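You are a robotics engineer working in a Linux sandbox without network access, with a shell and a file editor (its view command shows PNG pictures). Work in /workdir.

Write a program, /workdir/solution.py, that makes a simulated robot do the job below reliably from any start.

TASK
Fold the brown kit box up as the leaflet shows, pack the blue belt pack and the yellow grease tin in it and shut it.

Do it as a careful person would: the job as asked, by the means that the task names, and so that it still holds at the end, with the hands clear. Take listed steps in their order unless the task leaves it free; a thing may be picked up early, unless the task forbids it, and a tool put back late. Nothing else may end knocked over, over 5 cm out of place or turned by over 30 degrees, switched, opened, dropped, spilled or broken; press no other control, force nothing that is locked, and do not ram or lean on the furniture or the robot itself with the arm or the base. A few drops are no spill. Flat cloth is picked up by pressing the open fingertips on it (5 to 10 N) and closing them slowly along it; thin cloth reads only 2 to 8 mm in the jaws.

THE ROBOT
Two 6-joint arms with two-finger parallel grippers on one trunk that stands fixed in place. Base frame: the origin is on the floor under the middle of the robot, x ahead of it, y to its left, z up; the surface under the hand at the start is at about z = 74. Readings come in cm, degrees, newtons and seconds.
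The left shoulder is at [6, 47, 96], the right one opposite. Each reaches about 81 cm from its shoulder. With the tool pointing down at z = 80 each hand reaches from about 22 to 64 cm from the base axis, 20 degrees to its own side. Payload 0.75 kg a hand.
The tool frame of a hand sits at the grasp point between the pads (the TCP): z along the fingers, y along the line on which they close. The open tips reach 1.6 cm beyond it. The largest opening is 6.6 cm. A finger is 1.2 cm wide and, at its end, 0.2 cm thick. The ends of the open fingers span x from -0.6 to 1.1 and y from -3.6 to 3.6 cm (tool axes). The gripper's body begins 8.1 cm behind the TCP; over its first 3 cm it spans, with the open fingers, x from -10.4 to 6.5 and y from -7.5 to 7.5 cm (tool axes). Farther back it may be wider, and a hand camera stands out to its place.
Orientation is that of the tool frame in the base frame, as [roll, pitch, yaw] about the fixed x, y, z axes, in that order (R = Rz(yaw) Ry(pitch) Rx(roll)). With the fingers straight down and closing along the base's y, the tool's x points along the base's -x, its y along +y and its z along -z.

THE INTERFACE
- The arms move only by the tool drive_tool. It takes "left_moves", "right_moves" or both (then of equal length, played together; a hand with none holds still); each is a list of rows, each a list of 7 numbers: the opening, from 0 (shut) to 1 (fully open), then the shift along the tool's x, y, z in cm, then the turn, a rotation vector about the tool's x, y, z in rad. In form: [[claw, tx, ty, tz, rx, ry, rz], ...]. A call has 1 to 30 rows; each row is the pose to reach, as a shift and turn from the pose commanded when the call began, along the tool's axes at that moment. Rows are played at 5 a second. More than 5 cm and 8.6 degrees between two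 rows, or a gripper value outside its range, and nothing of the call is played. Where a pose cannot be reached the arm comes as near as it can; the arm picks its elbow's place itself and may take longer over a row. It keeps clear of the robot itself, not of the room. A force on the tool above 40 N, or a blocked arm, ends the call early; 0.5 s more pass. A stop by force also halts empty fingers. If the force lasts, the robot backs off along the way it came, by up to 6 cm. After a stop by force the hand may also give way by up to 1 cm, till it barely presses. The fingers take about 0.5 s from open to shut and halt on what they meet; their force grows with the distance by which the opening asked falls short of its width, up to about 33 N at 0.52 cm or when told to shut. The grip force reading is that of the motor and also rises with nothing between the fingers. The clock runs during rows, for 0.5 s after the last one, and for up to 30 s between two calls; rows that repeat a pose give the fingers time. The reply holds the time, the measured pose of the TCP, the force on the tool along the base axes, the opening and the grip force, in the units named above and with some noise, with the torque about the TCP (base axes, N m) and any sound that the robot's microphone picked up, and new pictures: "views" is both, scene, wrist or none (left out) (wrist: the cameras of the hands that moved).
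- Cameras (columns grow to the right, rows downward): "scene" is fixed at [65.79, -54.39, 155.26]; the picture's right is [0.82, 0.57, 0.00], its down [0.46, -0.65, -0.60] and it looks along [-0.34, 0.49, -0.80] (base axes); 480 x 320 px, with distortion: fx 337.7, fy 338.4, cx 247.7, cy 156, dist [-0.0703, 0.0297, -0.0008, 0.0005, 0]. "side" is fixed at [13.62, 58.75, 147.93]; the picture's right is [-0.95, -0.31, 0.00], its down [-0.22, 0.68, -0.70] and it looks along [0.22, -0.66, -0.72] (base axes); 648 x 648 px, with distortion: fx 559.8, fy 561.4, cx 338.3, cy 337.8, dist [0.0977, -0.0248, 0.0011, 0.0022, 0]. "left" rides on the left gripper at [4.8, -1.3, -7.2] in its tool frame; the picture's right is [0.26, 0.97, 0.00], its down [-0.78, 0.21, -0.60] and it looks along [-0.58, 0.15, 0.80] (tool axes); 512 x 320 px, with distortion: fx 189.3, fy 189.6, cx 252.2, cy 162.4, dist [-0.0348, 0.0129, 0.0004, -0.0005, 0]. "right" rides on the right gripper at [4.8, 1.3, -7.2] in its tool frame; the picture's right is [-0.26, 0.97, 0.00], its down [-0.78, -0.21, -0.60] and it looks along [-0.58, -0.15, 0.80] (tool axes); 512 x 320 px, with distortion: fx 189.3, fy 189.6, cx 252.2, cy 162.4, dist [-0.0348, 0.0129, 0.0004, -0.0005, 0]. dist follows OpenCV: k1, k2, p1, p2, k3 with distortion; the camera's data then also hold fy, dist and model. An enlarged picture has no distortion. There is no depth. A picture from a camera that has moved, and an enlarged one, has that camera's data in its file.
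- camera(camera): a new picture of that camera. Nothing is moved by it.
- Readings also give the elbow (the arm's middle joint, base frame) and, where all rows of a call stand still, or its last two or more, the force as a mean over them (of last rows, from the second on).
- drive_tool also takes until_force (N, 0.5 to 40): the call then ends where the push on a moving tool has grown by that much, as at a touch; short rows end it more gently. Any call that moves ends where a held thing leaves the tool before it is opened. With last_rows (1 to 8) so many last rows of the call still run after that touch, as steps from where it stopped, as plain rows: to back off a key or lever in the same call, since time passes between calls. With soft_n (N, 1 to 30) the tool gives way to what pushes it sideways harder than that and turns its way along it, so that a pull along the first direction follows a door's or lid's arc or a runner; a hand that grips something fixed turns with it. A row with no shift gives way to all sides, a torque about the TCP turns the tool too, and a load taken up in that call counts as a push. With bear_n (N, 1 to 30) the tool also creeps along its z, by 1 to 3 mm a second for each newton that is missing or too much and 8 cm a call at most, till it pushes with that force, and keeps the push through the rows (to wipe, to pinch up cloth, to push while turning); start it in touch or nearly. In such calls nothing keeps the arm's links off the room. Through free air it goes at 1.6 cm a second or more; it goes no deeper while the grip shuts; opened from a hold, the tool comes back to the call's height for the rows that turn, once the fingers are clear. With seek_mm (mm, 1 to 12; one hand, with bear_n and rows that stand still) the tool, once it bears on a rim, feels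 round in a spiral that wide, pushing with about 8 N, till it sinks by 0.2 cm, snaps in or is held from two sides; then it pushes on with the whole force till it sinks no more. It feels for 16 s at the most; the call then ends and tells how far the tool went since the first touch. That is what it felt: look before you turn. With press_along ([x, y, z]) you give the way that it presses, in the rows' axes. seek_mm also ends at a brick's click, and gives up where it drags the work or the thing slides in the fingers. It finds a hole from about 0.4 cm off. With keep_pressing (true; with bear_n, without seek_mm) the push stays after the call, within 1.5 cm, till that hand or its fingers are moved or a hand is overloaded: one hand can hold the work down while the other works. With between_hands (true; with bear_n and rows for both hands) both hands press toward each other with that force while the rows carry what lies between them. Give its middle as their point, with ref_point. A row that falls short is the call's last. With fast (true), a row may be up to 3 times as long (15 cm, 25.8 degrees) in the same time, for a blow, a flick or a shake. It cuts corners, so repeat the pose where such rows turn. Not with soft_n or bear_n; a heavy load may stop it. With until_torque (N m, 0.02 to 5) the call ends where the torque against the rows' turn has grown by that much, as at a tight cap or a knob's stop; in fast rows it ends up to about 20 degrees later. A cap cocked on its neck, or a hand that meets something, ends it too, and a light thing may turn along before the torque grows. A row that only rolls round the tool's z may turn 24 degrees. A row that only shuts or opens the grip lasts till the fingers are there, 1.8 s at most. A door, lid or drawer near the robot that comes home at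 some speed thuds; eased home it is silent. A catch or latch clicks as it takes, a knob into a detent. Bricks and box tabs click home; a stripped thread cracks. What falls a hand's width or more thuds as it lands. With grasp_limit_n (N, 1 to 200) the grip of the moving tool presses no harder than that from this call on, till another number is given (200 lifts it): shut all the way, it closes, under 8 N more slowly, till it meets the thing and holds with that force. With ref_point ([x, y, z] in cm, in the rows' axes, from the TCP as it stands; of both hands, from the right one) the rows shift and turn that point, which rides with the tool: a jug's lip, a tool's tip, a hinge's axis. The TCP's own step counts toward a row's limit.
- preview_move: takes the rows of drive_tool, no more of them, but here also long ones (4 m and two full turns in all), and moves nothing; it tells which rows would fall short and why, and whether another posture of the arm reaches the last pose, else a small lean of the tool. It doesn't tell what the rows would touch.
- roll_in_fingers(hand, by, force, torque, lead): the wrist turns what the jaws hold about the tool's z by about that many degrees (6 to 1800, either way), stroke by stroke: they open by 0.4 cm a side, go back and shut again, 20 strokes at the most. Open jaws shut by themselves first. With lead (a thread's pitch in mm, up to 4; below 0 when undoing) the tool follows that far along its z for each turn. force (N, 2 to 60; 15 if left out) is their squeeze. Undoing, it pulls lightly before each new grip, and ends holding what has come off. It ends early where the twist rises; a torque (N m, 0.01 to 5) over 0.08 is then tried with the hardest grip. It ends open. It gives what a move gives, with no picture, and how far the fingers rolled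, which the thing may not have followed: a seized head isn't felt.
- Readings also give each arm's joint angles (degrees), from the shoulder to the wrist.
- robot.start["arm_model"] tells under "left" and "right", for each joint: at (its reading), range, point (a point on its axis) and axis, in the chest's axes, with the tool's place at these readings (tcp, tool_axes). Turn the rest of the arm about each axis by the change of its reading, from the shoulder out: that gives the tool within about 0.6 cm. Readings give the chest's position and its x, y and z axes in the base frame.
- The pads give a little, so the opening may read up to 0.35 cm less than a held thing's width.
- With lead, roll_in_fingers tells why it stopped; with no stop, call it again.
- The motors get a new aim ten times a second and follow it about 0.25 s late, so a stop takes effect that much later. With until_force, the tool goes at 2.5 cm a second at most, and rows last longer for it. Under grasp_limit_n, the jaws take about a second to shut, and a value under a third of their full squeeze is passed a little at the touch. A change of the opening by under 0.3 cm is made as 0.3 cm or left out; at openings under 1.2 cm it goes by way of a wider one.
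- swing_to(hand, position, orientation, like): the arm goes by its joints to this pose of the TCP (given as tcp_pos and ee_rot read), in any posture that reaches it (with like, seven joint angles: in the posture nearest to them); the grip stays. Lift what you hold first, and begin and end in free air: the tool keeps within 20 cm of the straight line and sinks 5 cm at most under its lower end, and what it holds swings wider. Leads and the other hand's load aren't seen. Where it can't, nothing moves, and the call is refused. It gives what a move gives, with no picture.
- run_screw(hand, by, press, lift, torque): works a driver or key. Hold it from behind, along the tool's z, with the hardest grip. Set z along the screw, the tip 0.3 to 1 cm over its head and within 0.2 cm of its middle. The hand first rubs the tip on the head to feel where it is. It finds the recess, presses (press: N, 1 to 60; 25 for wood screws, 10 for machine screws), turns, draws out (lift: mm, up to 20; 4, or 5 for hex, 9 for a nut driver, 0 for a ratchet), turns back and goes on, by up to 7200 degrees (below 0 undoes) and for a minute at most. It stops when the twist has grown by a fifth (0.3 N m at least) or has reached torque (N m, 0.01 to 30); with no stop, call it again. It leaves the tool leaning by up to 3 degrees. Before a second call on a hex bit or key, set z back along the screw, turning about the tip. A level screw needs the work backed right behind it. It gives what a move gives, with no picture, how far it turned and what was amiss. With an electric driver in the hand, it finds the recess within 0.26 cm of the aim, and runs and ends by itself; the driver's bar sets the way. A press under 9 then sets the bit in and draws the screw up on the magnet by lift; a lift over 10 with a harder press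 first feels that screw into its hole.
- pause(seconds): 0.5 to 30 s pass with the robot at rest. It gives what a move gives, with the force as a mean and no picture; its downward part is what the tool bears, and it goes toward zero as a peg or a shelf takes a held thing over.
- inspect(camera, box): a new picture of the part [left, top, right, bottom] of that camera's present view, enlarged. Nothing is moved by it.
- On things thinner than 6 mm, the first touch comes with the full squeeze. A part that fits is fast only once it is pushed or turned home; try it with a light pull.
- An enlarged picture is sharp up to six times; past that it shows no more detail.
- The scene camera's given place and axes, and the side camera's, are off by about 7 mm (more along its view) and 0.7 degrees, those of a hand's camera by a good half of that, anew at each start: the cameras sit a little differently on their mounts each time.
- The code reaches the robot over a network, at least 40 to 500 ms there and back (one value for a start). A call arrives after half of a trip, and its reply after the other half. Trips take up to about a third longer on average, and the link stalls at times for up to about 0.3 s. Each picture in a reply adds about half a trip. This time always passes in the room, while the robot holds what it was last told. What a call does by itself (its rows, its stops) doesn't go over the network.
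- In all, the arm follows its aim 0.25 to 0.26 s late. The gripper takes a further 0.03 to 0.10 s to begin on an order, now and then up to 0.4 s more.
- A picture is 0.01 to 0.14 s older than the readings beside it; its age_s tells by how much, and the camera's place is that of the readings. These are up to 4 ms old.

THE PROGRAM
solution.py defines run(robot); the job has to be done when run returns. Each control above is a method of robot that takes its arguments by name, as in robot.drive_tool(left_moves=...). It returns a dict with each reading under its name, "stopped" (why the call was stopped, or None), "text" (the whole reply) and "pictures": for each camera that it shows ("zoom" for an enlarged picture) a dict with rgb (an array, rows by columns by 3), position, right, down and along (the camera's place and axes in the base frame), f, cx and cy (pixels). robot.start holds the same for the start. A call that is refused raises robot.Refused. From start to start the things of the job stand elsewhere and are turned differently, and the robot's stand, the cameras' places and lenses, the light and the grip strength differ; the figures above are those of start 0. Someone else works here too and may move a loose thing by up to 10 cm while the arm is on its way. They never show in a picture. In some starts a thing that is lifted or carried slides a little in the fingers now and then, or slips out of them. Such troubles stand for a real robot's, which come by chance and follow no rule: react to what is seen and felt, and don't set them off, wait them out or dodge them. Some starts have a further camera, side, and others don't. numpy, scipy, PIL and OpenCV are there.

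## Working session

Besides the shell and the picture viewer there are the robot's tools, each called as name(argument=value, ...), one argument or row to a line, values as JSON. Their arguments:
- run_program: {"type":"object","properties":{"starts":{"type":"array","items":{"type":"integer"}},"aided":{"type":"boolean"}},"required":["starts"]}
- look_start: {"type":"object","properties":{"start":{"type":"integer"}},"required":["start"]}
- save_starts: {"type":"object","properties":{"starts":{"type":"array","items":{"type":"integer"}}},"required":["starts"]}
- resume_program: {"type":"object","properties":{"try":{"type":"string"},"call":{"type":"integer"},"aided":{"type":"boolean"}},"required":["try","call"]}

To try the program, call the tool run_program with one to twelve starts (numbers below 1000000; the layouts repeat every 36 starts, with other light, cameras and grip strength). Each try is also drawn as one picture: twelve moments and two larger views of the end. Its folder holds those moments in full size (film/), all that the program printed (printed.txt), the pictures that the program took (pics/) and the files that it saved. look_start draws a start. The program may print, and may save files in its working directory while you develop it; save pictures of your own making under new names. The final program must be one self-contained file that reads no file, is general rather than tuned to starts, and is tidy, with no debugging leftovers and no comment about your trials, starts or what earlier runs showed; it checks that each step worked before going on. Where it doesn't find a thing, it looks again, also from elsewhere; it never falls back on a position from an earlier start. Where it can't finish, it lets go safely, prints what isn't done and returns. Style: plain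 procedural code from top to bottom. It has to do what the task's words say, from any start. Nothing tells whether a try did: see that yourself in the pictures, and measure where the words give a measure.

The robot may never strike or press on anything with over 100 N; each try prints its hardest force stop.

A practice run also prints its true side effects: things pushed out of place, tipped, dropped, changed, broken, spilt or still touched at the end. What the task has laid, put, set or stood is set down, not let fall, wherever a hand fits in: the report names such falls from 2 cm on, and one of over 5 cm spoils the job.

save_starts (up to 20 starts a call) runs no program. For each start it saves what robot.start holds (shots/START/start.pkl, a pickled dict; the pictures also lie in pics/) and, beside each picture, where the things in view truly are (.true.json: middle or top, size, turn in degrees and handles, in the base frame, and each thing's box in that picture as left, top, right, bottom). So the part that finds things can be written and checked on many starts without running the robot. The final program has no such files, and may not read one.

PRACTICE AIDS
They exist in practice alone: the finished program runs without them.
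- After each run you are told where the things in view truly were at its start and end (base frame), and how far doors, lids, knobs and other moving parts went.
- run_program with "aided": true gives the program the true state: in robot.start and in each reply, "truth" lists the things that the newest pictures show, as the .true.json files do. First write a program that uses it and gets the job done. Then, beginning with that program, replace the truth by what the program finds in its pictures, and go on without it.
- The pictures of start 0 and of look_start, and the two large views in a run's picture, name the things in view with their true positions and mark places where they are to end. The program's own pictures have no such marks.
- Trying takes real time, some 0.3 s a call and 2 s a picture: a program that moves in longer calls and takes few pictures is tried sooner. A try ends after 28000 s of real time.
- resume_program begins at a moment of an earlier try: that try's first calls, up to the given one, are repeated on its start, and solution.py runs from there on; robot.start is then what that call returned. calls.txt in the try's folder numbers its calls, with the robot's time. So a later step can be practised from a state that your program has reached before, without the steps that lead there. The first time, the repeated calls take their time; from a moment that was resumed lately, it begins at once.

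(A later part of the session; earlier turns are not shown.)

```bash
cd /workdir; cat src/d_room.py
```

```text
# ---------------------------------------------------------------- keeping clear of things

# An arm is a row of balls: three for each finger, the camera, the gripper's body, and the forearm.
FINGER_BALLS = [(0.25, 0.3, 0.4, 0.75), (0.2, 0.7, -1.8, 1.4), (0.2, 1.2, -5, 2.2)]
HAND_BALLS = np.array([(x, s * y, z, r) for s in (1, -1) for x, y, z, r in FINGER_BALLS]
                      + [(4.8, 0, -8.2, 1.8)] + [(0, y, -9.6, 2.2) for y in (-5.5, -2.7, 0, 2.7, 5.5)]
                      + [(-8.6, 0, -11.5, 3), (-4.5, 0, -12.5, 2.5), (0, 0, -13, 3.6), (0, 0, -17, 3.2)])
RADII = np.r_[HAND_BALLS[:, 3], np.full(7, 3.3)]
PLATE = vec(17, 83.5)  # the front and the top of the plate that the arms stand on


def hand_balls(hand, p, R, grip):
    local = HAND_BALLS[:, :3] + np.zeros(np.shape(grip) + (1, 1))
    local[..., :6, 1] += np.multiply.outer(grip, vec(1, 1, 1, -1, -1, -1) * OPENING / 2)
    local[..., 6, 1] = 1.3 * SIGN[hand]
    return p[..., None, :] + local @ np.swapaxes(R, -1, -2)


def balls(hand, q, grip):
    p, R, points, _ = links(hand, q)
    forearm = np.linspace(points[..., 3, :], points[..., 2, :], 7, axis=-2)
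    return np.concatenate([hand_balls(hand, p, R, grip), forearm], -2)


def arm_gap(ones, others):
    """How far each of some postures of one arm stays from all of some postures of the other."""
    gaps = cdist(ones.reshape(-1, 3), others.reshape(-1, 3)) - np.resize(RADII, others.size // 3)
    return (gaps.min(1).reshape(ones.shape[:-1]) - RADII).min(-1)


def leaflet_gap(points):
    """How far points are from the leaflet and the stand behind it."""
    if now.leaflet is None:
        return np.full(points.shape[:-1], np.inf)
    local = (points - now.leaflet.foot) @ now.leaflet.axes
    local[..., 0] = np.abs(local[..., 0])
    return length(np.maximum(local - (21.3, 29.8, 0), 0)) - now.leaflet.doubt


def thing_gap(thing, points):
    local = np.abs((points - vec(*thing.pose[:2], TABLE)) @ rot_z(thing.pose[2]))
    return length(np.maximum(local - thing.size * (0.5, 0.5, 1), 0))


def room_gap(centres, things=None):
    """How far an arm's balls stay from the table, the robot's plate, the leaflet and the loose things."""
    x, z = centres[..., 0], centres[..., 2]
    gaps = [np.where(np.arange(len(RADII)) < 6, np.inf, z - TABLE), leaflet_gap(centres),
            np.hypot(np.maximum(x - PLATE[0], 0), np.maximum(z - PLATE[1], 0))]
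    gaps += [thing_gap(thing, centres) + 0.3 for thing in (now.things if things is None else things)]
    return (np.min(gaps, 0) - RADII).min(-1)


def make_patches():
    """Points spread over each panel."""
    patches = {}
    for name, panel in PANELS.items():
        low, high = panel.outline.min(0), panel.outline.max(0)
        spots = grid(*(np.linspace(a + 0.01, b - 0.01, int((b - a) / 0.8) + 2) for a, b in zip(low, high)))
        patches[name] = np.array([(u, v, CARD / 2) for u, v in spots
                                  if cv2.pointPolygonTest(panel.outline.astype(np.float32), (u, v), True) > -0.3])
    return patches


PATCHES = make_patches()


def card_points(bends=None, skip=()):
    """Points all over the card, in the box frame, with some creases changed and what hangs on others left out."""
    return np.vstack([PATCHES[name] @ A.T + b for name, (A, b) in placements({**now.angles, **(bends or {})}).items()
                      if not set(chain(name)) & set(skip)])


def raised(points):
    return cKDTree(np.vstack([points[points[:, 2] > 0.7], (0, 0, -99)]))


def card_gap(centres, card, touchable=None):
    """How far balls in the box frame stay from the raised card; the fingers may have less of it to avoid."""
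    def gap(tree, part):
        return (tree.query(centres[..., part, :], distance_upper_bound=9)[0] - RADII[part]).min(-1)

    return np.minimum(gap(touchable or card, slice(6)) + 0.6, gap(card, slice(6, centres.shape[-2])))


def joint_cost(q):
    """How awkward postures are (near a limit, or with a straight elbow or wrist): 0 when easy."""
    margin = np.degrees(np.minimum(q - Q_LOW - np.radians([0, 0, 21, 0, 116, 0]), Q_HIGH - q).min(-1)) - 7
    cost = np.maximum(0, 1 - margin / 18) + 0.1 * np.maximum(0, np.abs(q[..., 3]) - 1) + 0.05 * np.abs(q[..., 5])
    return np.where(margin >= 0, cost, np.inf)


def tightness(gap, enough):
    return np.where(gap < 0, np.inf, 2 * np.maximum(0, 1 - gap / enough) ** 2)


def free_gap(hand, q, grip, card):
    """How close postures come to anything at all, the other arm included."""
    other = now.arm[OTHER[hand]]
    centres = balls(hand, q, grip)
    return np.min([arm_gap(centres, balls(OTHER[hand], other.q, other.grip)) - 1, room_gap(centres),
                   card_gap(in_box(centres), card), centres[..., :6, 2].min(-1) - TABLE - 1], 0)


def rest_joints(hand, x=30, y=36, z=100):
    return inverse(hand, vec(x, -y * SIGN[hand], z), DOWN)


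def ways_out(hand, q, grip):
    """Short paths from a posture up into free air."""
    p, R = forward(hand, q)
    start = step(q, grip)
    yield [start]
    for height, direction in product((4, 8, 12, 17), (UP, -R[:, 2])):
        try:
            path = [start] + line(hand, [(p + direction * height, R, grip)], 2.0, start)
        except Trouble:
            continue
        qs = np.array([row.q for row in path])
        if np.minimum(qs - Q_LOW, Q_HIGH - qs).min() > 0.02 and np.abs(np.diff(qs, axis=0)).max() < 0.5:
            yield path


def route(hand, q, grip):
    """A path to a posture that keeps clear of everything, as far as its two ends allow."""
    def gap(path):
        return free_gap(hand, np.array([row.q for row in path]), np.array([row.grip for row in path]), card).min()

    arm, card = now.arm[hand], raised(card_points())
    ends = []
    for end in ((arm.q, arm.grip), (q, grip)):
        paths = list(ways_out(hand, *end))
        allowed = min(1.0, gap(paths[0])) - 0.15
        ends.append([(path, len(path) + 40 * max(0, allowed - gap(path))) for path in paths])
    vias = [[]] + [[rest_joints(hand, *place)] for place in ((34, 22, 98), (30, 36, 100), (30, 40, 108))]
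    options = [(a + b + 12 * i, up, via, down[::-1]) for (up, a), (down, b) in product(*ends)
               for i, via in enumerate(vias)]
    best = np.inf, None
    for cost, up, via, down in sorted(options, key=lambda option: option[0]):
        if cost >= best[0]:
            break
        qs = [up[-1].q, *via, down[0].q]
        across = [row for a, b in zip(qs, qs[1:]) for row in glide(hand, a, b, grip)]
        cost += 40 * max(0, 2 - gap(up[-1:] + across))
        if cost < best[0]:
            best = cost, up[1:] + across + down[1:]
    return best[1]


def travel(hand, q, grip, rest=0):
    """Move through free air to a posture and check that the arm got there."""
    play({hand: route(hand, q, grip)}, rest)
    if length(forward(hand, true_joints(hand))[0] - forward(hand, q)[0]) > 2:
        raise Trouble("the %s arm was held up on its way" % hand)


def let_go(hand):
    """Ease off, and lift the fingers from what they pressed on."""
    arm = now.arm[hand]
    if arm.hold:
        p, R = forward(hand, true_joints(hand))
        arm.hold = None
        play({hand: line(hand, [(p + UP * 0.1, R, arm.grip), (p + UP * 1.6, R, arm.grip)])}, rest=0)


def retire(hand):
    let_go(hand)
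    if np.abs(now.arm[hand].q - rest_joints(hand)).max() > 0.1:
        travel(hand, rest_joints(hand), 1)
```

```bash
cd /workdir; cat old/src1/d_see.py old/src1/e_plan.py
```

```text
# ---------------------------------------------------------------- seeing the box

def project(cam, points):
    """Pixels of points that are given in the camera's axes."""
    z = np.maximum(points[..., 2], 0.5)
    x, y = points[..., 0] / z, points[..., 1] / z
    if cam.get("dist") is not None:
        k1, k2, p1, p2, k3 = cam["dist"]
        r2 = np.minimum(x * x + y * y, 4)
        k = 1 + r2 * (k1 + r2 * (k2 + r2 * k3))
        x, y = x * k + 2 * p1 * x * y + p2 * (r2 + 2 * x * x), y * k + p1 * (r2 + 2 * y * y) + 2 * p2 * x * y
    return np.stack([cam["f"] * x + cam["cx"], cam.get("fy", cam["f"]) * y + cam["cy"]], -1)


def given_pose(cam):
    return np.array(cam["position"], float), np.column_stack([cam["right"], cam["down"], cam["along"]])


def sample(image, pixels):
    return map_coordinates(image, [pixels[..., 1], pixels[..., 0]], order=1, mode="nearest")


def make_rim():
    """Points along the cut edges of the blank: their panel, place and outward normal."""
    slot = vec(3.27, -7.25, 3.27, -6.8, 6.95, -6.8, 6.95, -7.25).reshape(4, 2)
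    loops = [(name, panel.outline) for name, panel in PANELS.items()]
    loops += [("floor", slot), ("floor", (slot * (-1, 1))[::-1])]
    rim = []
    for index, (name, loop) in enumerate(loops):
        for a, b in zip(loop, np.roll(loop, -1, 0)):
            length = np.linalg.norm(b - a)
            along = (b - a) / length
            out = vec(along[1], -along[0])
            for t in np.arange(0.3, length - 0.2, 0.45):
                p = a + along * t
                beyond = tuple(map(float, p + 0.1 * out))
                joined = index < len(PANELS) and any(
                    cv2.pointPolygonTest(other.outline.astype(np.float32), beyond, False) >= 0
                    for key, other in PANELS.items() if key != name)
                tab = name == "inner" and out[1] < -0.9 and 3.3 < abs(p[0]) < 6.9
                if not joined and not (tab and not 3.7 < abs(p[0]) < 6.5):
                    rim.append((list(PANELS).index(name), [*(p + 0.3 * tab * out), CARD / 2], [*out, 0]))
    return [np.array(column) for column in zip(*rim)]


RIM_PANEL, RIM_POINT, RIM_OUT = make_rim()


# ---------------------------------------------------------------- finding room for the hands

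FINGER_BALLS = vec(0.25, 0.3, 0.4, 0.75, 0.2, 0.7, -1.8, 1.4, 0.2, 1.2, -5, 2.2).reshape(-1, 4)
BODY_BALLS = np.array([(0, y, -9.6, 2.2) for y in (-5.5, -2.7, 0, 2.7, 5.5)]
                      + [(-8.6, 0, -11.5, 3), (-4.5, 0, -12.5, 2.5), (0, 0, -13, 3.6), (0, 0, -17, 3.2)])
HOLD_FORCE = 18
PLATE = vec(17, 83.5)  # the front and the top of the plate that the arms stand on


def balls(hand, q, grip):
    """An arm as balls (x, y, z, radius); the first six are the fingers."""
    p, R, points, _ = links(hand, q)
    finger = FINGER_BALLS + (0, grip * OPENING / 2, 0, 0)
    local = np.vstack([finger, finger * (1, -1, 1, 1), [(4.8, 1.3 * SIGN[hand], -8.2, 1.8)], BODY_BALLS])
    local[:, :3] = p + local[:, :3] @ R.T
    along = np.linspace(0, 1, 7)[:, None]
    return np.vstack([local, np.column_stack([points[3] + along * (points[2] - points[3]), np.full(7, 3.3)])])


def gap_between(a, b):
    d = a[:, None, :3] - b[None, :, :3]
    return (np.sqrt((d * d).sum(2)) - a[:, None, 3] - b[None, :, 3]).min()


def room_gap(b):
    """How far an arm's balls stay from the table, the robot's plate, the leaflet and the loose things."""
    c, r = b[:, :3], b[:, 3]
    gaps = [(c[:, 2] - r - TABLE)[6:], np.hypot(np.maximum(c[:, 0] - PLATE[0], 0),
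                                                np.maximum(c[:, 2] - PLATE[1], 0)) - r]
    if now.leaflet is not None:
        local = (c - now.leaflet.foot) @ now.leaflet.axes
        outside = np.column_stack([np.abs(local[:, 0]) - 21.5, local[:, 1] - 29, local[:, 2]])
        gaps.append(np.linalg.norm(np.maximum(outside, 0), axis=1) - r - 0.5)
    for thing in now.things.values():
        local = np.abs((c - thing.centre) @ rot_z(thing.yaw)) - thing.size / 2
        gaps.append(np.linalg.norm(np.maximum(local, 0), axis=1) - r + 0.3)
    return min(g.min() for g in gaps)


def make_patches():
    """Points spread over each panel."""
    patches = {}
    for name, panel in PANELS.items():
        low, high = panel.outline.min(0), panel.outline.max(0)
        x, y = (np.linspace(a + 0.01, b - 0.01, int((b - a) / 0.8) + 2) for a, b in zip(low, high))
        patches[name] = np.array([(u, v, CARD / 2) for u in x for v in y
                                  if cv2.pointPolygonTest(panel.outline.astype(np.float32), (u, v), True) > -0.3])
    return patches


PATCHES = make_patches()


def card_trees(bends=None):
    """The raised card with some creases changed: all of it, and the part that those creases don't move."""
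    bends = bends or {}
    placed = placements({**now.angles, **bends})
    R, t = box_axes()
    trees = []
    for skip in ((), bends):
        points = np.vstack([PATCHES[name] @ A.T + b for name, (A, b) in placed.items()
                            if not set(chain(name)) & set(skip)])
        trees.append(cKDTree(np.vstack([points[points[:, 2] > 0.7], (0, 0, -99)]) @ R.T + t))
    return trees


def card_gap(b, trees, fingers=0):
    """How far an arm's balls stay from the card; with fingers=1 these may touch what is being bent."""
    return min((trees[0].query(b[6:, :3])[0] - b[6:, 3]).min(),
               (trees[fingers].query(b[:6, :3])[0] - b[:6, 3]).min() + 0.6)


def joint_cost(q):
    """How awkward a posture is: 0 when easy, infinite when out of the question."""
    if q is None:
        return np.inf
    margin = min(np.degrees(np.minimum(q - Q_LOW, Q_HIGH - q).min()) - 7, np.degrees(q[4]) - 18, np.degrees(q[2]) - 30)
    if margin < 0:
        return np.inf
    return max(0, 1 - margin / 18) + 0.1 * max(0, abs(q[3]) - 1) + 0.05 * abs(q[5])


def stop(tip, R, grip, side=0, push=(0, 0, 0), bends=None):
    """A place for a fingertip, with the tool's axes and a force to exert, all in the box frame."""
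    return SimpleNamespace(tip=np.asarray(tip, float), R=R, grip=grip, side=side, push=vec(*push), bends=bends,
                           wait=0)


def in_world(s):
    R, t = box_axes()
    return (*pose_for(t + R @ s.tip, R @ s.R, s.grip, s.side), s.grip, R @ s.push)


def tip_drop(R):
    """How far a fingertip's lowest corner lies under its middle."""
    return 0.62 * abs(R[2, 0]) + 0.1 * abs(R[2, 1]) + 0.04


def tightness(gap, enough):
    return np.inf if gap < 0 else 2 * max(0, 1 - gap / enough) ** 2


def rate(hand, stops, trees, fingers):
    """The cost of passing through stops, and the balls that the arm sweeps."""
    qs = [inverse(hand, *in_world(s)[:2]) for s in stops]
    cost = max(joint_cost(q) for q in qs)
    if not np.isfinite(cost) or np.abs(np.diff(qs + qs[-1:], axis=0)).max() > 1.5:
        return np.inf, None
    swept = [balls(hand, q, s.grip) for q, s in zip(qs, stops)]
    gap = min(min(room_gap(b), min(card_gap(b, t, fingers) for t in states)) for b, states in zip(swept, trees))
    for q, s in zip(qs, stops):
        if np.linalg.norm(s.push) > 5:  # the robot keeps clear of itself where the arm is told to be
            swept.append(balls(hand, q + joint_torques(hand, q, way(*s.push)) / STIFFNESS, s.grip))
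    return cost + tightness(gap, 2.0), np.vstack(swept)


def hold_stops(hand, places):
    """Ways in which a hand's shut fingers may press on one of these places, with the places' costs."""
    yaw, held = now.box[2], now.arm[hand].hold
    for x, y, cost in places:
        if held and (x, y) == tuple(held.tip[:2]):
            yield held, cost - 0.5
        out = world(x, y, 0) - shoulder(hand)
        for tilt, aside in [(8, 0)] + [(t, a) for t in (20, 32, 44) for a in (-45, -20, 0, 20, 45)]:
            z = leaning(tilt, np.degrees(np.arctan2(out[1], out[0]) - yaw) + aside)
            for spin in (-90, -45, 0, 45, 90):
                R = frame(z, rot_z(np.arctan2(out[1], out[0]) - yaw)[:, 1]) @ rot_z(np.radians(spin))
                yield stop((x, y, CARD + tip_drop(R)), R, 0), cost + tilt / 120


def choose(ways, places):
    """The best pair of a way to work (cost, stops) for one hand and a place to hold for the other."""
    cache = {}

    def trees_of(s):
        key = tuple((s.bends or {}).items())
        if key not in cache:
            cache[key] = card_trees(s.bends)
        return cache[key]

    best = SimpleNamespace(cost=np.inf)
    for hand in HANDS:
        works = []
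        for cost, stops in ways:
            keys = [s for s in stops if s.bends is not None]
            more, swept = rate(hand, keys, [[trees_of(s)] for s in keys], 1)
            if cost + more < best.cost:
                works.append((cost + more, stops, swept))
        if not works:
            continue
        works = sorted(works, key=lambda w: w[0])[:30]
        holds = []
        for s, cost in hold_stops(OTHER[hand], places):
            more, swept = rate(OTHER[hand], [s], [list(cache.values())], 0)
            if np.isfinite(more):
                holds.append((cost + more, s, swept))
        holds.sort(key=lambda h: h[0])
        for cost, stops, swept in works:
            for more, s, held in holds:
                if cost + more >= best.cost:
                    break
                twist = max(abs(cross(w.tip - s.tip, w.push)[2]) for w in stops) / 50
                if cost + more + twist >= best.cost:
                    continue
                gap = gap_between(swept, held)
                total = cost + more + twist + tightness(gap - 1.5, 3.0)
                if total < best.cost:
                    best = SimpleNamespace(cost=total, hand=hand, stops=stops, hold=s, gap=gap)
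    return best


def rest_joints(hand, x=32, y=34, z=97):
    return inverse(hand, vec(x, -y * SIGN[hand], z), frame(-UP, vec(0, 1, 0)))


def path_gap(hand, path, trees):
    """How close a path comes to anything, the other arm included."""
    other = now.arm[OTHER[hand]]
    beside = balls(OTHER[hand], other.q, other.grip)
    gap = np.inf
    for row in path:
        b = balls(hand, row.q, row.grip)
        gap = min(gap, gap_between(b, beside) - 1, room_gap(b), card_gap(b, trees), b[:6, 2].min() - TABLE - 1)
    return gap


def ways_out(hand, q, grip):
    """Short paths from a posture up into free air."""
    p, R = forward(hand, q)
    start = step(q, grip)
    for height in (0, 4, 8, 12, 17):
        for direction in (UP, -R[:, 2]) if height else (UP,):
            try:
                path = [start] + line(hand, [(p + direction * height, R, grip)], 2.0, start)
            except Trouble:
                continue
            if min(np.minimum(row.q - Q_LOW, Q_HIGH - row.q).min() for row in path) > 0.02:
                yield path


def route(hand, q, grip):
    """A path to a posture that keeps clear of everything, as far as its two ends allow."""
    arm = now.arm[hand]
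    trees = card_trees()
    ends = []
    for q_end, grip_end in ((arm.q, arm.grip), (q, grip)):
        paths = list(ways_out(hand, q_end, grip_end))
        allowed = min(1.0, path_gap(hand, paths[0], trees)) - 0.15 if paths else 0
        ends.append([(path, max(0, allowed - path_gap(hand, path, trees))) for path in paths]
                    or [([step(q_end, grip_end)], 0)])
    vias = [None] + [rest_joints(hand, *place) for place in ((34, 22, 97), (32, 34, 97), (30, 40, 106))]
    options = sorted(((len(a) + len(b) + 40 * (ca + cb) + 12 * i, i, m, n) for m, (a, ca) in enumerate(ends[0])
                      for n, (b, cb) in enumerate(ends[1]) for i in range(len(vias))))
    best = np.inf, None
    for cost, i, m, n in options:
        if cost >= best[0]:
            break
        up, down = ends[0][m][0], ends[1][n][0][::-1]
        across = glide(hand, vias[i], grip, up[-1]) if i else []
        across += glide(hand, down[0].q, grip, (across or up)[-1])
        cost += 40 * max(0, 1.5 - path_gap(hand, up[-1:] + across[::2] + across[-1:], trees))
        if cost < best[0]:
            best = cost, up[1:] + across + down[1:]
    return best[1]


def travel(hand, q, grip, **options):
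    """Move through free air to a posture and check that the arm got there."""
    done = play({hand: route(hand, q, grip)}, **options)
    if not done or np.linalg.norm(forward(hand, true_joints(hand))[0] - forward(hand, q)[0]) > 2:
        raise Trouble("the %s arm was held up on its way" % hand)


def approach(hand, s, above=1.5, **options):
    p, R, grip, _ = in_world(s)
    q = inverse(hand, p + UP * above, R)
    if q is None:
        raise Trouble("the %s hand can't reach" % hand)
    travel(hand, q, grip, **options)


def follow(hand, stops, pace=0.8, **options):
    """Work along stops that are given in the box frame; where it is to wait, push till the finger is there."""
    def go(path, **more):
        if not play({hand: path}, **more):
            raise Trouble("the %s hand was stopped: %s" % (hand, now.reading["stopped"]))

    path = []
    for s in stops:
        path += line(hand, [in_world(s)], pace, path[-1] if path else None)
        if s.wait:
            go(path)
            last, path = path[-1], []
            way_on = unit(last.push)
            for _ in range(s.wait):
                short = (world(*s.tip) - tip_at(hand, s.side)) @ way_on
                last = step(last.q, last.grip, last.push + np.clip(3 * short, -2, 3) * way_on)
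                go([last], rest=2)
                upd(); log('    wait',round(short,2),round(np.linalg.norm(last.push),1),angs())
    if path:
        go(path, **options)


def bearing(hand, push=(0, 0, 0)):
    """Rows for the holding hand to bear down, and to push sideways as well."""
    arm = now.arm[hand]
    return line(hand, [(*forward(hand, arm.q), arm.grip, way(*push) - HOLD_FORCE * UP)])


def let_go(hand):
    """Ease off, and lift the fingers from what they pressed on."""
    arm = now.arm[hand]
    if arm.hold:
        p, R = forward(hand, true_joints(hand))
        arm.hold = None
        play({hand: line(hand, [(p + UP * 0.1, R, arm.grip), (p + UP * 1.6, R, arm.grip)])}, rest=0)


def retire(hand):
    let_go(hand)
    if np.abs(now.arm[hand].q - rest_joints(hand)).max() > 0.01:
        travel(hand, rest_joints(hand), 1, rest=0)


def set_up(ways, places):
    """Choose how to do a piece of work, and have the other hand hold the card down for it."""
    plan = choose(list(ways), places)
    if not np.isfinite(plan.cost):
        raise Trouble("there is no room for both hands")
    holder = OTHER[plan.hand]
    if now.arm[holder].hold is not plan.hold:
        let_go(holder)
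        retire(plan.hand)
        approach(holder, plan.hold)
        follow(holder, [plan.hold], 0.5, rest=0)
        play({holder: bearing(holder)})
        now.arm[holder].hold = plan.hold
    return plan
```

```bash
cd /workdir; cat old/src1/f_shift.py old/src1/g_fold.py; cat dev/lidlib.py dev/e22.py dev/e24.py
```

```text
# ---------------------------------------------------------------- sliding the box

DRAG_FORCE = 11


def drag(goal):
    """Both hands press on the card and slide it toward a pose."""
    start = now.box.copy()
    ys = [-5, 0, 5, 10.3, 16, 21, 25] + [-10.3, -16] * (now.angles["front"] < 5)
    places = [(x, y, 0) for x in (-5, 0, 5) for y in ys]
    poses = [start + k * (goal - start) for k in (0, 0.5, 1)]
    options = {}
    trees = card_trees()
    for hand in HANDS:
        options[hand] = []
        for s, cost in hold_stops(hand, places):
            costs, swept = [], []
            for pose in poses:
                now.box = pose
                more, b = rate(hand, [s], [[trees if pose is poses[0] else card_trees_far]], 0)
                costs.append(more); swept.append(b)
                if not np.isfinite(more):
                    break
            now.box = start
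            if np.isfinite(max(costs)):
                options[hand].append((cost + max(costs), s, swept))
        options[hand] = sorted(options[hand], key=lambda o: o[0])[:120]
    best = np.inf, None, None
    for (ca, a, sa), (cb, b, sb) in product(options["left"], options["right"]):
        cost = ca + cb + 25 / (np.linalg.norm(a.tip - b.tip) + 0.1)
        if cost < best[0]:
            cost += tightness(min(gap_between(u, v) for u, v in zip(sa, sb)) - 1.5, 3)
            best = min(best, (cost, a, b), key=lambda o: o[0])
    if not np.isfinite(best[0]):
        raise Trouble("no drag")
    holds = dict(zip(HANDS, best[1:]))
    log('drag',best[0],best[1].tip,best[2].tip)
    for hand in HANDS:
        let_go(hand)
    for hand in HANDS:
        retire(hand)
    for hand in HANDS:
        approach(hand, holds[hand], rest=0)
        follow(hand, [holds[hand]], 0.5, rest=0)
        now.arm[hand].hold = holds[hand]
    paths = {}
    far = max(np.linalg.norm((box_axes(goal)[0] - box_axes(start)[0]) @ s.tip + vec(*(goal - start)[:2], 0)) for s in holds.values())
    for hand, s in holds.items():
        poses = []
        for k in np.linspace(0, 1, int(far / 0.6) + 2):
            now.box = start + k * (goal - start)
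            poses.append(in_world(s))
        slide = unit(poses[-1][0] - poses[0][0] + 1e-6)
        paths[hand] = line(hand, [(*poses[0][:3], -DRAG_FORCE * UP)]
                           + [(p, R, 0, DRAG_FORCE * (0.45 * slide - UP)) for p, R, _, _ in poses], 0.9)
    play(paths, rest=2)
    for hand in HANDS:
        let_go(hand)


card_trees_far = [cKDTree([[0, 0, -99]])] * 2


# ---------------------------------------------------------------- folding

PRISE_FORCE = 12


def along_edge(out, skew, flip, lean):
    """Axes for a hand whose fingers close across an edge: tilted along it by skew, and outward by lean."""
    skew, lean = np.radians([skew, lean])
    down = -np.sin(lean) * out - np.cos(lean) * UP
    return frame(np.cos(skew) * down + np.sin(skew) * cross(UP, out), flip * (np.sin(lean) * UP - np.cos(lean) * out))


def spoke(out, angle):
    return out * np.cos(np.radians(angle)) + UP * np.sin(np.radians(angle))


def width_of(name):
    panel = PANELS[name]
    return ((panel.outline - panel.pivot[:2]) @ panel.out[:2]).max()


def attitudes(name, shifts, leans):
    """Places along a crease and attitudes of the hand: a cost, the place, the axes and the outer finger."""
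    panel = PANELS[name]
    for shift, skew, lean, side in product(shifts, (0, 12, -12, 24, -24, 36, -36, 48, -48), leans, (1, -1)):
        R = along_edge(panel.out, skew, -side, lean)
        root = panel.pivot * (1, 1, 0) + shift * panel.axis + UP * tip_drop(R)
        yield abs(skew) / 120 + abs(lean - leans[0]) / 40 + abs(shift) / 15, root, R, side


def prise_ways(name, shifts, run_up=0.8):
    out, width = PANELS[name].out, width_of(name)
    for cost, root, R, side in attitudes(name, shifts, (7, 14)):
        yield cost, [stop(root + out * (width + run_up) + 0.3 * UP, R, 1, side, bends={}),
                     stop(root + out * (width + 0.8), R, 1, side, -2.5 * UP),
                     stop(root + out * width, R, 1, side, -6 * out - 2 * UP),
                     stop(root + width * spoke(out, 20), R, 1, side, -PRISE_FORCE * out, {name: 20}),
                     stop(root + width * spoke(out, 60), R, 1, side, bends={name: 60})]


def prise_once(hand, name, stops, top):
    """Press a fingertip against a flat panel's cut edge and lift it by friction; tell how high it got."""
    out, width, R, side = PANELS[name].out, width_of(name), stops[0].R, stops[0].side
    holder = OTHER[hand]
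    approach(hand, stops[0], 1.2)
    follow(hand, stops[:3], 0.5)
    root = in_box(tip_at(hand, side)) - width * out
    reached = 0
    for angles in ([0], [4, 8, 12, 16], range(21, 37, 5), range(42, top + 1, 6)):
        arc = [stop(root + width * spoke(out, a), R, 1, side,
                    -PRISE_FORCE * np.interp(a, (45, 75), (1, 0.3)) * spoke(out, 0.9 * a)
                    + (min(a / 4, 3.5) - (a == 0)) * spoke(out, a + 90)) for a in angles]
        counter = 0.5 * PRISE_FORCE * out * np.cos(np.radians(angles[-1]))
        if not play({hand: line(hand, [in_world(s) for s in arc], 0.6), holder: bearing(holder, counter)}, rest=0):
            raise Trouble("a hand was stopped: " + now.reading["stopped"])
        here = in_box(tip_at(hand, side))
        along, high = (here - root) @ out, (here - root)[2]
        upd(); log('   prise',angles[-1],here-root,round(np.hypot(along,high)-width,2),angs())
        if np.hypot(along, high) < width - 1:
            break
        reached = np.degrees(np.arctan2(high, along))
    clear = stops[0].tip + 0.2 * out + UP * (high + 0.3)
    back = [in_world(stop(p, R, 1, side)) for p in (here + 0.3 * (clear - here), clear)]
    play({hand: line(hand, back), holder: bearing(holder)}, rest=0)
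    return reached


def prise(name, ways, places, top=48):
    plan = set_up(ways, places); told(plan); sync()
    for _ in range(6):
        if prise_once(plan.hand, name, plan.stops, top) > 0.7 * top:
            sync(); ang('prised')
            return
        sync()
    raise Trouble("a panel can't be lifted")


def crease_ways(name, shifts, most):
    """Get a finger under a lifted panel and turn it well past upright, so that it springs back to about there."""
    out, width = PANELS[name].out, width_of(name)
    for cost, root, R, side in attitudes(name, shifts, (10, 0, 22)):
        def at(radius, angle, rise, push=(0, 0, 0), bends=None):
            return stop(root + radius * spoke(out, angle) + UP * rise, R, 1, side, push, bends)

        stops = [at(width + 0.9, 0, 0.35, bends={})]
        stops += [at(width, a, -1.4, -3 * out, {name: a} if a == 90 else None) for a in range(20, 91, 14)]
        stops += [at(width - 1.6, a, 0.6 * np.sin(np.radians(a - 90)), a / 30 * spoke(out, a + 90),
                     {name: a} if a == most else None) for a in np.linspace(90, most, 6)[1:]]
        stops[-1].wait = 4
        yield cost, stops + [at(width, most - 25, 0.6), at(width, 115, 2.2, bends={name: 90})]


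def ear_ways(name, most=150):
    """Take an ear between the pads and turn it round its crease. Past square the jaws are eased to a fork,
    so that the hand needn't turn all the way and may lean."""
    _, s, end = name

    def radial(angle):
        return vec(-s * np.sin(np.radians(angle)), end * np.cos(np.radians(angle)), 0)

    for lean, side in product((0, 14), (1, -1)):
        def at(angle, width, rise=0, push=0, bends=None):
            heading = np.clip(angle, 10, 125)
            across = radial(heading + 90)
            tilt = np.radians(lean * np.clip((angle - 100) / 40, 0, 1))
            R = frame(np.sin(tilt) * across - np.cos(tilt) * UP, -side * across)
            tip = vec(9.15 * s, 7.32 * end, 2.9 + rise) + 3.9 * radial(angle) + 0.6 * radial(heading)
            if angle > 100:
                return stop(tip - across * CARD / 2, R, width / OPENING, side, push * radial(angle + 90), bends)
            return stop(tip, R, width / OPENING, 0, push * across, bends)

        first = now.angles[name]
        stops = [at(first, 4, 3.5, bends={}), at(first, 4, bends={name: first}), at(max(first, 10), 0)]
        stops += [at(a, 0, 0, 1.5, {name: a} if a in (50, 100) else None) for a in (25, 50, 75, 100) if a > first]
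        stops += [at(115, 1.4, 0, 1.5), at(132, 1.4, 0, 2), at(most, 1.4, 0, 2.5, {name: most, ("side", s): 90}),
                  at(120, 1.4), at(92, 1.4), at(92, 0), at(92, 0, -0.6), at(90, 2, -0.6), at(90, 2, 3.5, bends={name: 90})]
        stops[-7].wait = 3
        yield lean / 40, stops


def roll_ways():
    """Turn the inner wall over the ears with one finger while the other backs the front wall; then squeeze."""
    out = vec(0, -1, 0)
    for skew, flip in product((0, 12, -12, 24, -24), (1, -1)):
        def at(y, z, lean, width, push=(0, 0), bends=None):
            R = along_edge(out, skew, flip, lean)
            return stop((0, y, z + tip_drop(R)), R, width / OPENING, flip, (0, *push),
                        bends and dict(zip(("front", "top", "inner"), bends)))

        yield abs(skew) / 60, [
            at(-15.5, 1.0, 28, 0, bends=(30, 30, 30)), at(-12.5, 1.2, 28, 0), at(-10.8, 2.6, 28, 0, (3, 1)),
            at(-9.0, 3.8, 28, 0, (4, 1)),
            at(-8.0, 5.4, 28, 0, (5, 0), (90, 12, 12)),
            at(-8.0, 6.8, 28, 0, (4, 0)), at(-7.0, 7.8, 25, 5.4, (3, 0)), at(-5.4, 8.0, 25, 5.4, (2, -1)),
            at(-3.9, 7.2, 25, 5.4, (2, -2)), at(-3.2, 5.8, 25, 5.2, (3, -3), (90, 45, 45)),
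            at(-3.5, 4.0, 14, 4.5, (2, -3)), at(-4.3, 2.6, 0, 3.5, (0, -2)), at(-5.6, 1.8, 0, 2.2),
            at(-6.9, 1.5, 0, 0.9, bends=(90, 90, 90)), at(-7.1, 1.5, 0, 0.5), at(-6.3, 1.5, 0, 2.2),
            at(-6.3, 7, 0, 2.2, bends=(90, 90, 90))]


FLOOR_PLACES = [(x, y, 0) for x in (-6, -4, -2, 0, 2, 4, 6) for y in (-6, -3, 0, 3, 6)]


LID_PLACES = [(x, y, 0) for x in (-6, -4, -2, 0, 2, 4, 6) for y in (16.5, 19, 22, 25)]


def heard(): return [l for l in now.reading['text'].split('\n') if 'hear' in l]
def lid_point(b,l,rho,out=0.15):
    A,t=placements({**now.angles,'back':b,'lid':l})['lid']
    return A@vec(0,12.96+rho,0.15-out)+t
def lidangs(): return angs().split('IW')[-1]
def hold_front():
    out=vec(0,-1,0)
    R=along_edge(out,0,1,30)
    if inverse('right',*in_world(stop((0,-7.4,5.7),R,0))[:2])[5]**2>3: R=along_edge(out,0,-1,30)
    s=stop((0,-7.4,5.6+tip_drop(R)),R,0)
    approach('right',s); follow('right',[s],.5); play({'right':bearing('right',(0,6,0))}); now.arm['right'].hold=s
    return R
def lift1(lean=20):
    out=vec(0,1,0); hand='left'
    side=min((1,-1),key=lambda k: joint_cost(inverse(hand,*in_world(stop((0,28,0),along_edge(out,12,-k,14),1,k))[:2])))
    R=along_edge(out,0,-side,lean); root=vec(0,7.65,tip_drop(R)); W=19.75
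    st=[stop(root+out*(W+1.8)+.3*UP,R,1,side),stop(root+out*(W+.8),R,1,side,-2.5*UP),stop(root+out*W,R,1,side,-5*out-2*UP)]
    approach(hand,st[0],1.2); follow(hand,st,.5); root=in_box(tip_at(hand,side))-W*out
    for angles in ([0],[1,2,3,5],[8,12,16],[20,25,30],[36,42,48],[54,60,66,70]):
        follow(hand,[stop(root+W*spoke(out,a),R,1,side,-np.interp(a,(8,30,60),(8,4,1.5))*spoke(out,a)+(min(a/2,1.3)-(a==0))*spoke(out,a+90)) for a in angles],.8,rest=0)
        upd(); d=in_box(tip_at(hand,side))-root; log('lift',angles[-1],d,round(np.linalg.norm(d)-W,2),lidangs(),TR['brown kit box']['centre'],TR['brown kit box']['tilt'])
    follow(hand,[stop(root+W*spoke(out,a),R,1,side,-2*spoke(out,a)) for a in (66,60,54,48,42,36,30,25,20)],.8,rest=0); upd(); log(lidangs())
    p=root+(W+1)*spoke(out,17)
    follow(hand,[stop(p,R,1,side),stop(p+(0,1,7),R,1,side)],.8); upd(); log(lidangs()); sync()
    return side
def lift2(side,RH,last=62):
    out=vec(0,1,0); hand='left'
    lean=48; R=along_edge(out,0,-side,lean); face=along_edge(out,0,-side,lean-21)[:,2]
    def at(b,l,d,f=1.0):
        th=b+l
        if th<90-lean+21: p=lid_point(b,l,14.4,.15)+d*face+(0,.3,0)
        else: p=lid_point(b,l,14.4-d,.4)
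        return stop(p,R,0,0,f*spoke(out,b+l+90))
    s0=at(14,0,4.2,f=0)
    follow(hand,[stop((0,32,13),R,0),stop((0,31,2),R,0),s0],1.2); upd(); log(s0.tip,lidangs())
    st=[at(22,2,4.2),at(30,5,4.1),at(42,7,4),at(54,8,3.9),at(66,9,3.8),at(78,10,3.7),at(90,11,3.6),at(90,24,3.6),at(90,36,3.6),at(90,48,3.6),at(90,56,3.6),at(90,last,3.6)]
    for i,s in enumerate(st):
        follow(hand,[s],1,rest=0); upd(); log(i,in_box(tip_at(hand))-s.tip,angs(),TR['brown kit box']['centre'],TR['brown kit box']['tilt'],heard())
    log('MARK',now.reading['time'])
    return at,R
def tuck(at,R,RH):
    hand='left'
    follow('right',[stop((0,-7.6,5.9),RH,0),stop((0,-9,7.0),RH,0),stop((0,-9,8.8),RH,0),stop((0,-5.6,8.8),RH,0,0,(0,3,0))],.5); upd(); log('guide',angs(),TR['brown kit box']['centre'])
    now.robot.inspect(camera='right',box=[0,0,512,320])
    for l,y,z in ((66,-6.0,7.9),(70,-6.2,7.2),(74,-6.4,6.6),(78,-6.5,6.3)):
        play({hand:line(hand,[in_world(at(90,l,3.6,2))],.5),'right':line('right',[in_world(stop((0,y,z),RH,0,0,(0,3,0)))],.5)}); upd(); log(l,angs(),TR['brown kit box']['centre'],heard())
    now.robot.inspect(camera='right',box=[0,0,512,320])
    follow('right',[stop((0,-9,7),RH,0)]); now.arm['right'].hold=None; retire('right')
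    for f in (2,4,8,14):
        follow(hand,[at(90,90,3.6,f=f)]); upd(); log(f,angs(),in_box(tip_at(hand)),heard())
    follow(hand,[stop(lid_point(90,90,11,3),R,0)],.3); upd(); log(f,angs(),heard())
    retire(hand); zoom('scene',world(0,0,5),14); ang('end')
    now.reading=now.robot.pause(seconds=10); ang('end')
INIT={'left side':89,'right side':89,'left front ear':90,'right front ear':90,'left back ear':84,'right back ear':85,'wall top':86,'inner wall':71,'front wall':88}
def exp():
    out=vec(0,-1,0)
    R0=box_axes()[0].T@forward('right',now.arm['right'].q)[1]
    flip=1 if R0[1,1]>0 else -1
    def at(y,z,lean,width,push=(0,0)):
        R=along_edge(out,0,flip,lean)
        return stop((0,y,z+tip_drop(R)),R,width/OPENING,flip,(0,*push))
    play({'left':bearing('left')})
    st=[at(-5.0,2.0,0,2.9),at(-5.0,0.6,0,2.9,(0,-2)),at(-6.3,0.6,0,1.6,(0,-2)),at(-6.9,0.6,0,0.9,(-2,-2)),at(-7.3,0.6,0,0,(-2,-2)),at(-6.3,0.6,0,2.2),at(-6.3,6.5,0,2.2),at(-7.0,6.5,0,0),at(-7.0,5.7,0,0,(0,-5)),at(-7.0,5.7,0,0,(0,-12)),at(-7.0,5.7,0,0,(0,-20)),at(-7.0,5.7,0,0,(0,-28)),at(-7.0,6.5,0,0)]
    for i,s in enumerate(st):
        follow('right',[s],1.0,rest=1); n=upd()
        log('want',s.tip,s.push,'off',in_box(tip_at('right',s.side))-s.tip,'w',now.reading['right_gripper_width'],now.reading['right_grip_force'],[l for l in now.reading['text'].split('\n') if 'click' in l or 'sound' in l or 'hear' in l],[TR[k]['now'] if k in n else None for k in ('front wall','wall top','inner wall')],TR['brown kit box']['centre'])
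        if i in(4,6,12): zoom('scene',world(4,-7,2),6); robot_cam('left')
    for k in HANDS: retire(k)
    zoom('scene',world(0,0,3),16)
def robot_cam(h):
    now.robot.inspect(camera=h,box=[0,0,512,320])
INIT={'left side':89,'right side':89,'left front ear':90,'right front ear':90,'left back ear':84,'right back ear':85,'wall top':90,'inner wall':90,'front wall':90,'left lid wing':89,'right lid wing':93,'lid flap':101}
def heard(): return [l for l in now.reading['text'].split('\n') if 'hear' in l]
def pack(name,target):
    th=now.things.pop(name); c=in_box(th.centre); yaw=th.yaw-now.box[2]
    trees=card_trees(); best=(np.inf,)
    rnd=th.size[0]<6
    for hand in HANDS:
      for h0 in (np.radians(np.arange(0,360,30)) if rnd else (yaw,yaw+np.pi)):
        for h1 in np.radians(np.arange(0,360,30) if rnd else (target[2],target[2]+180)):
          for skew in (0,15,-15,30,-30):
            def at(p,h,z,w):
                R=along_edge(rot_z(h)[:,1],skew,1,0)
                return stop(vec(p[0],p[1],z+tip_drop(R))+R[:,2]*(1,1,0)*0.9,R,w/OPENING,bends={})
            st=[at(c,h0,7,6.6),at(c,h0,.3,6.6),at(target,h1,7,4.8),at(target,h1,.6,5.8)]
            cost=rate(hand,st,[[trees]]*4,0)[0]+abs(skew)/60
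            if cost<best[0]: best=cost,hand,st
    cost,hand,st=best; log('pack',name,cost,hand,st[0].R[:,2])
    approach(hand,st[0],0.1); follow(hand,st[1:2],1.0)
    p,R,_,_=in_world(st[1]); play({hand:line(hand,[(p,R,0)])},rest=3); log('w',now.reading[hand+'_gripper_width'])
    for s in st: s.grip=0
    follow(hand,[st[0],st[2],st[3]],1.2,carrying=True)
    st[3].grip=st[2].grip=5.8/OPENING
    follow(hand,[st[3],st[2]],1.0); retire(hand); sync(); log(in_box(now.things[name].centre))
def lid_point(b,l,rho,out=0.15):
    A,t=placements({**now.angles,'back':b,'lid':l})['lid']
    return A@vec(0,12.96+rho,0.15-out)+t
def exp():
    pack('blue belt pack',(-3.2,0.5,90)); pack('yellow grease tin',(3.8,0.5,0))
    log('MARK',now.reading['time'])
    out=vec(0,-1,0)
    R=along_edge(out,0,1,30)
    if inverse('right',*in_world(stop((0,-7.4,5.7),R,0))[:2])[5]**2>3: R=along_edge(out,0,-1,30)
    s=stop((0,-7.4,5.6+tip_drop(R)),R,0)
    approach('right',s); follow('right',[s],.5); play({'right':bearing('right',(0,6,0))}); now.arm['right'].hold=s
    log('hold',in_box(tip_at('right')))
    out=vec(0,1,0); hand='left'
    side=min((1,-1),key=lambda k: joint_cost(inverse(hand,*in_world(stop((0,28,0),along_edge(out,12,-k,14),1,k))[:2])))
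    R=along_edge(out,0,-side,14); root=vec(0,7.65,tip_drop(R)); W=19.75
    st=[stop(root+out*(W+.8)+.3*UP,R,1,side),stop(root+out*(W+.8),R,1,side,-2.5*UP),stop(root+out*W,R,1,side,-5*out-2*UP)]
    approach(hand,st[0],1.2); follow(hand,st,.5); root=in_box(tip_at(hand,side))-W*out
    for angles in ([0],[1,2,3,5],[8,12,16],[20,25,30],[36,42,48],[54,60,66,72]):
        follow(hand,[stop(root+W*spoke(out,a),R,1,side,-np.interp(a,(8,30,60),(8,4,1.5))*spoke(out,a)+(min(a/2,1.3)-(a==0))*spoke(out,a+90)) for a in angles],.8,rest=0)
        upd(); d=in_box(tip_at(hand,side))-root; log('lift',angles[-1],d,round(np.linalg.norm(d)-W,2),angs().split('IW')[1],TR['brown kit box']['centre'],TR['brown kit box']['tilt'])
    follow(hand,[stop(root+W*spoke(out,55),R,1,side),stop(root+(W+3)*spoke(out,35),R,1,side)],1); sync(); log('MARK',now.reading['time'],angs().split('IW')[1])
    zoom('scene',world(0,8,5),18)
    R=along_edge(out,0,-side,38)
    st=[stop((0,27,9),R,0),stop((0,22,4.5),R,0)]+[stop(lid_point(b,l,8,.35),R,0,0,2*spoke(out,b+l+90)+(0,-1.5*(b==90),0)) for b,l in((25,5),(40,10),(55,10),(70,10),(82,12),(90,18),(90,30),(90,40),(90,50),(90,60),(90,70),(90,78),(90,84),(90,90))]
    for i,s in enumerate(st):
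        follow(hand,[s],1,rest=0); upd(); log(i,s.tip,in_box(tip_at(hand))-s.tip,angs().split('IW')[1],TR['brown kit box']['centre'],TR['brown kit box']['tilt'],heard())
        if i in (10,12): zoom('scene',world(0,0,5),14)
    let_go('right'); retire('right')
    for f in (6,12,20):
        follow(hand,[stop(lid_point(90,90,8,.35),R,0,0,-f*UP)]); upd(); log(f,angs().split('IW')[1],heard())
    follow(hand,[stop(lid_point(90,90,8,3),R,0)]); upd(); log(f,angs().split('IW')[1],heard())
    retire(hand); zoom('scene',world(0,0,5),14); ang('end')
    now.reading=now.robot.pause(seconds=10); ang('end')
```

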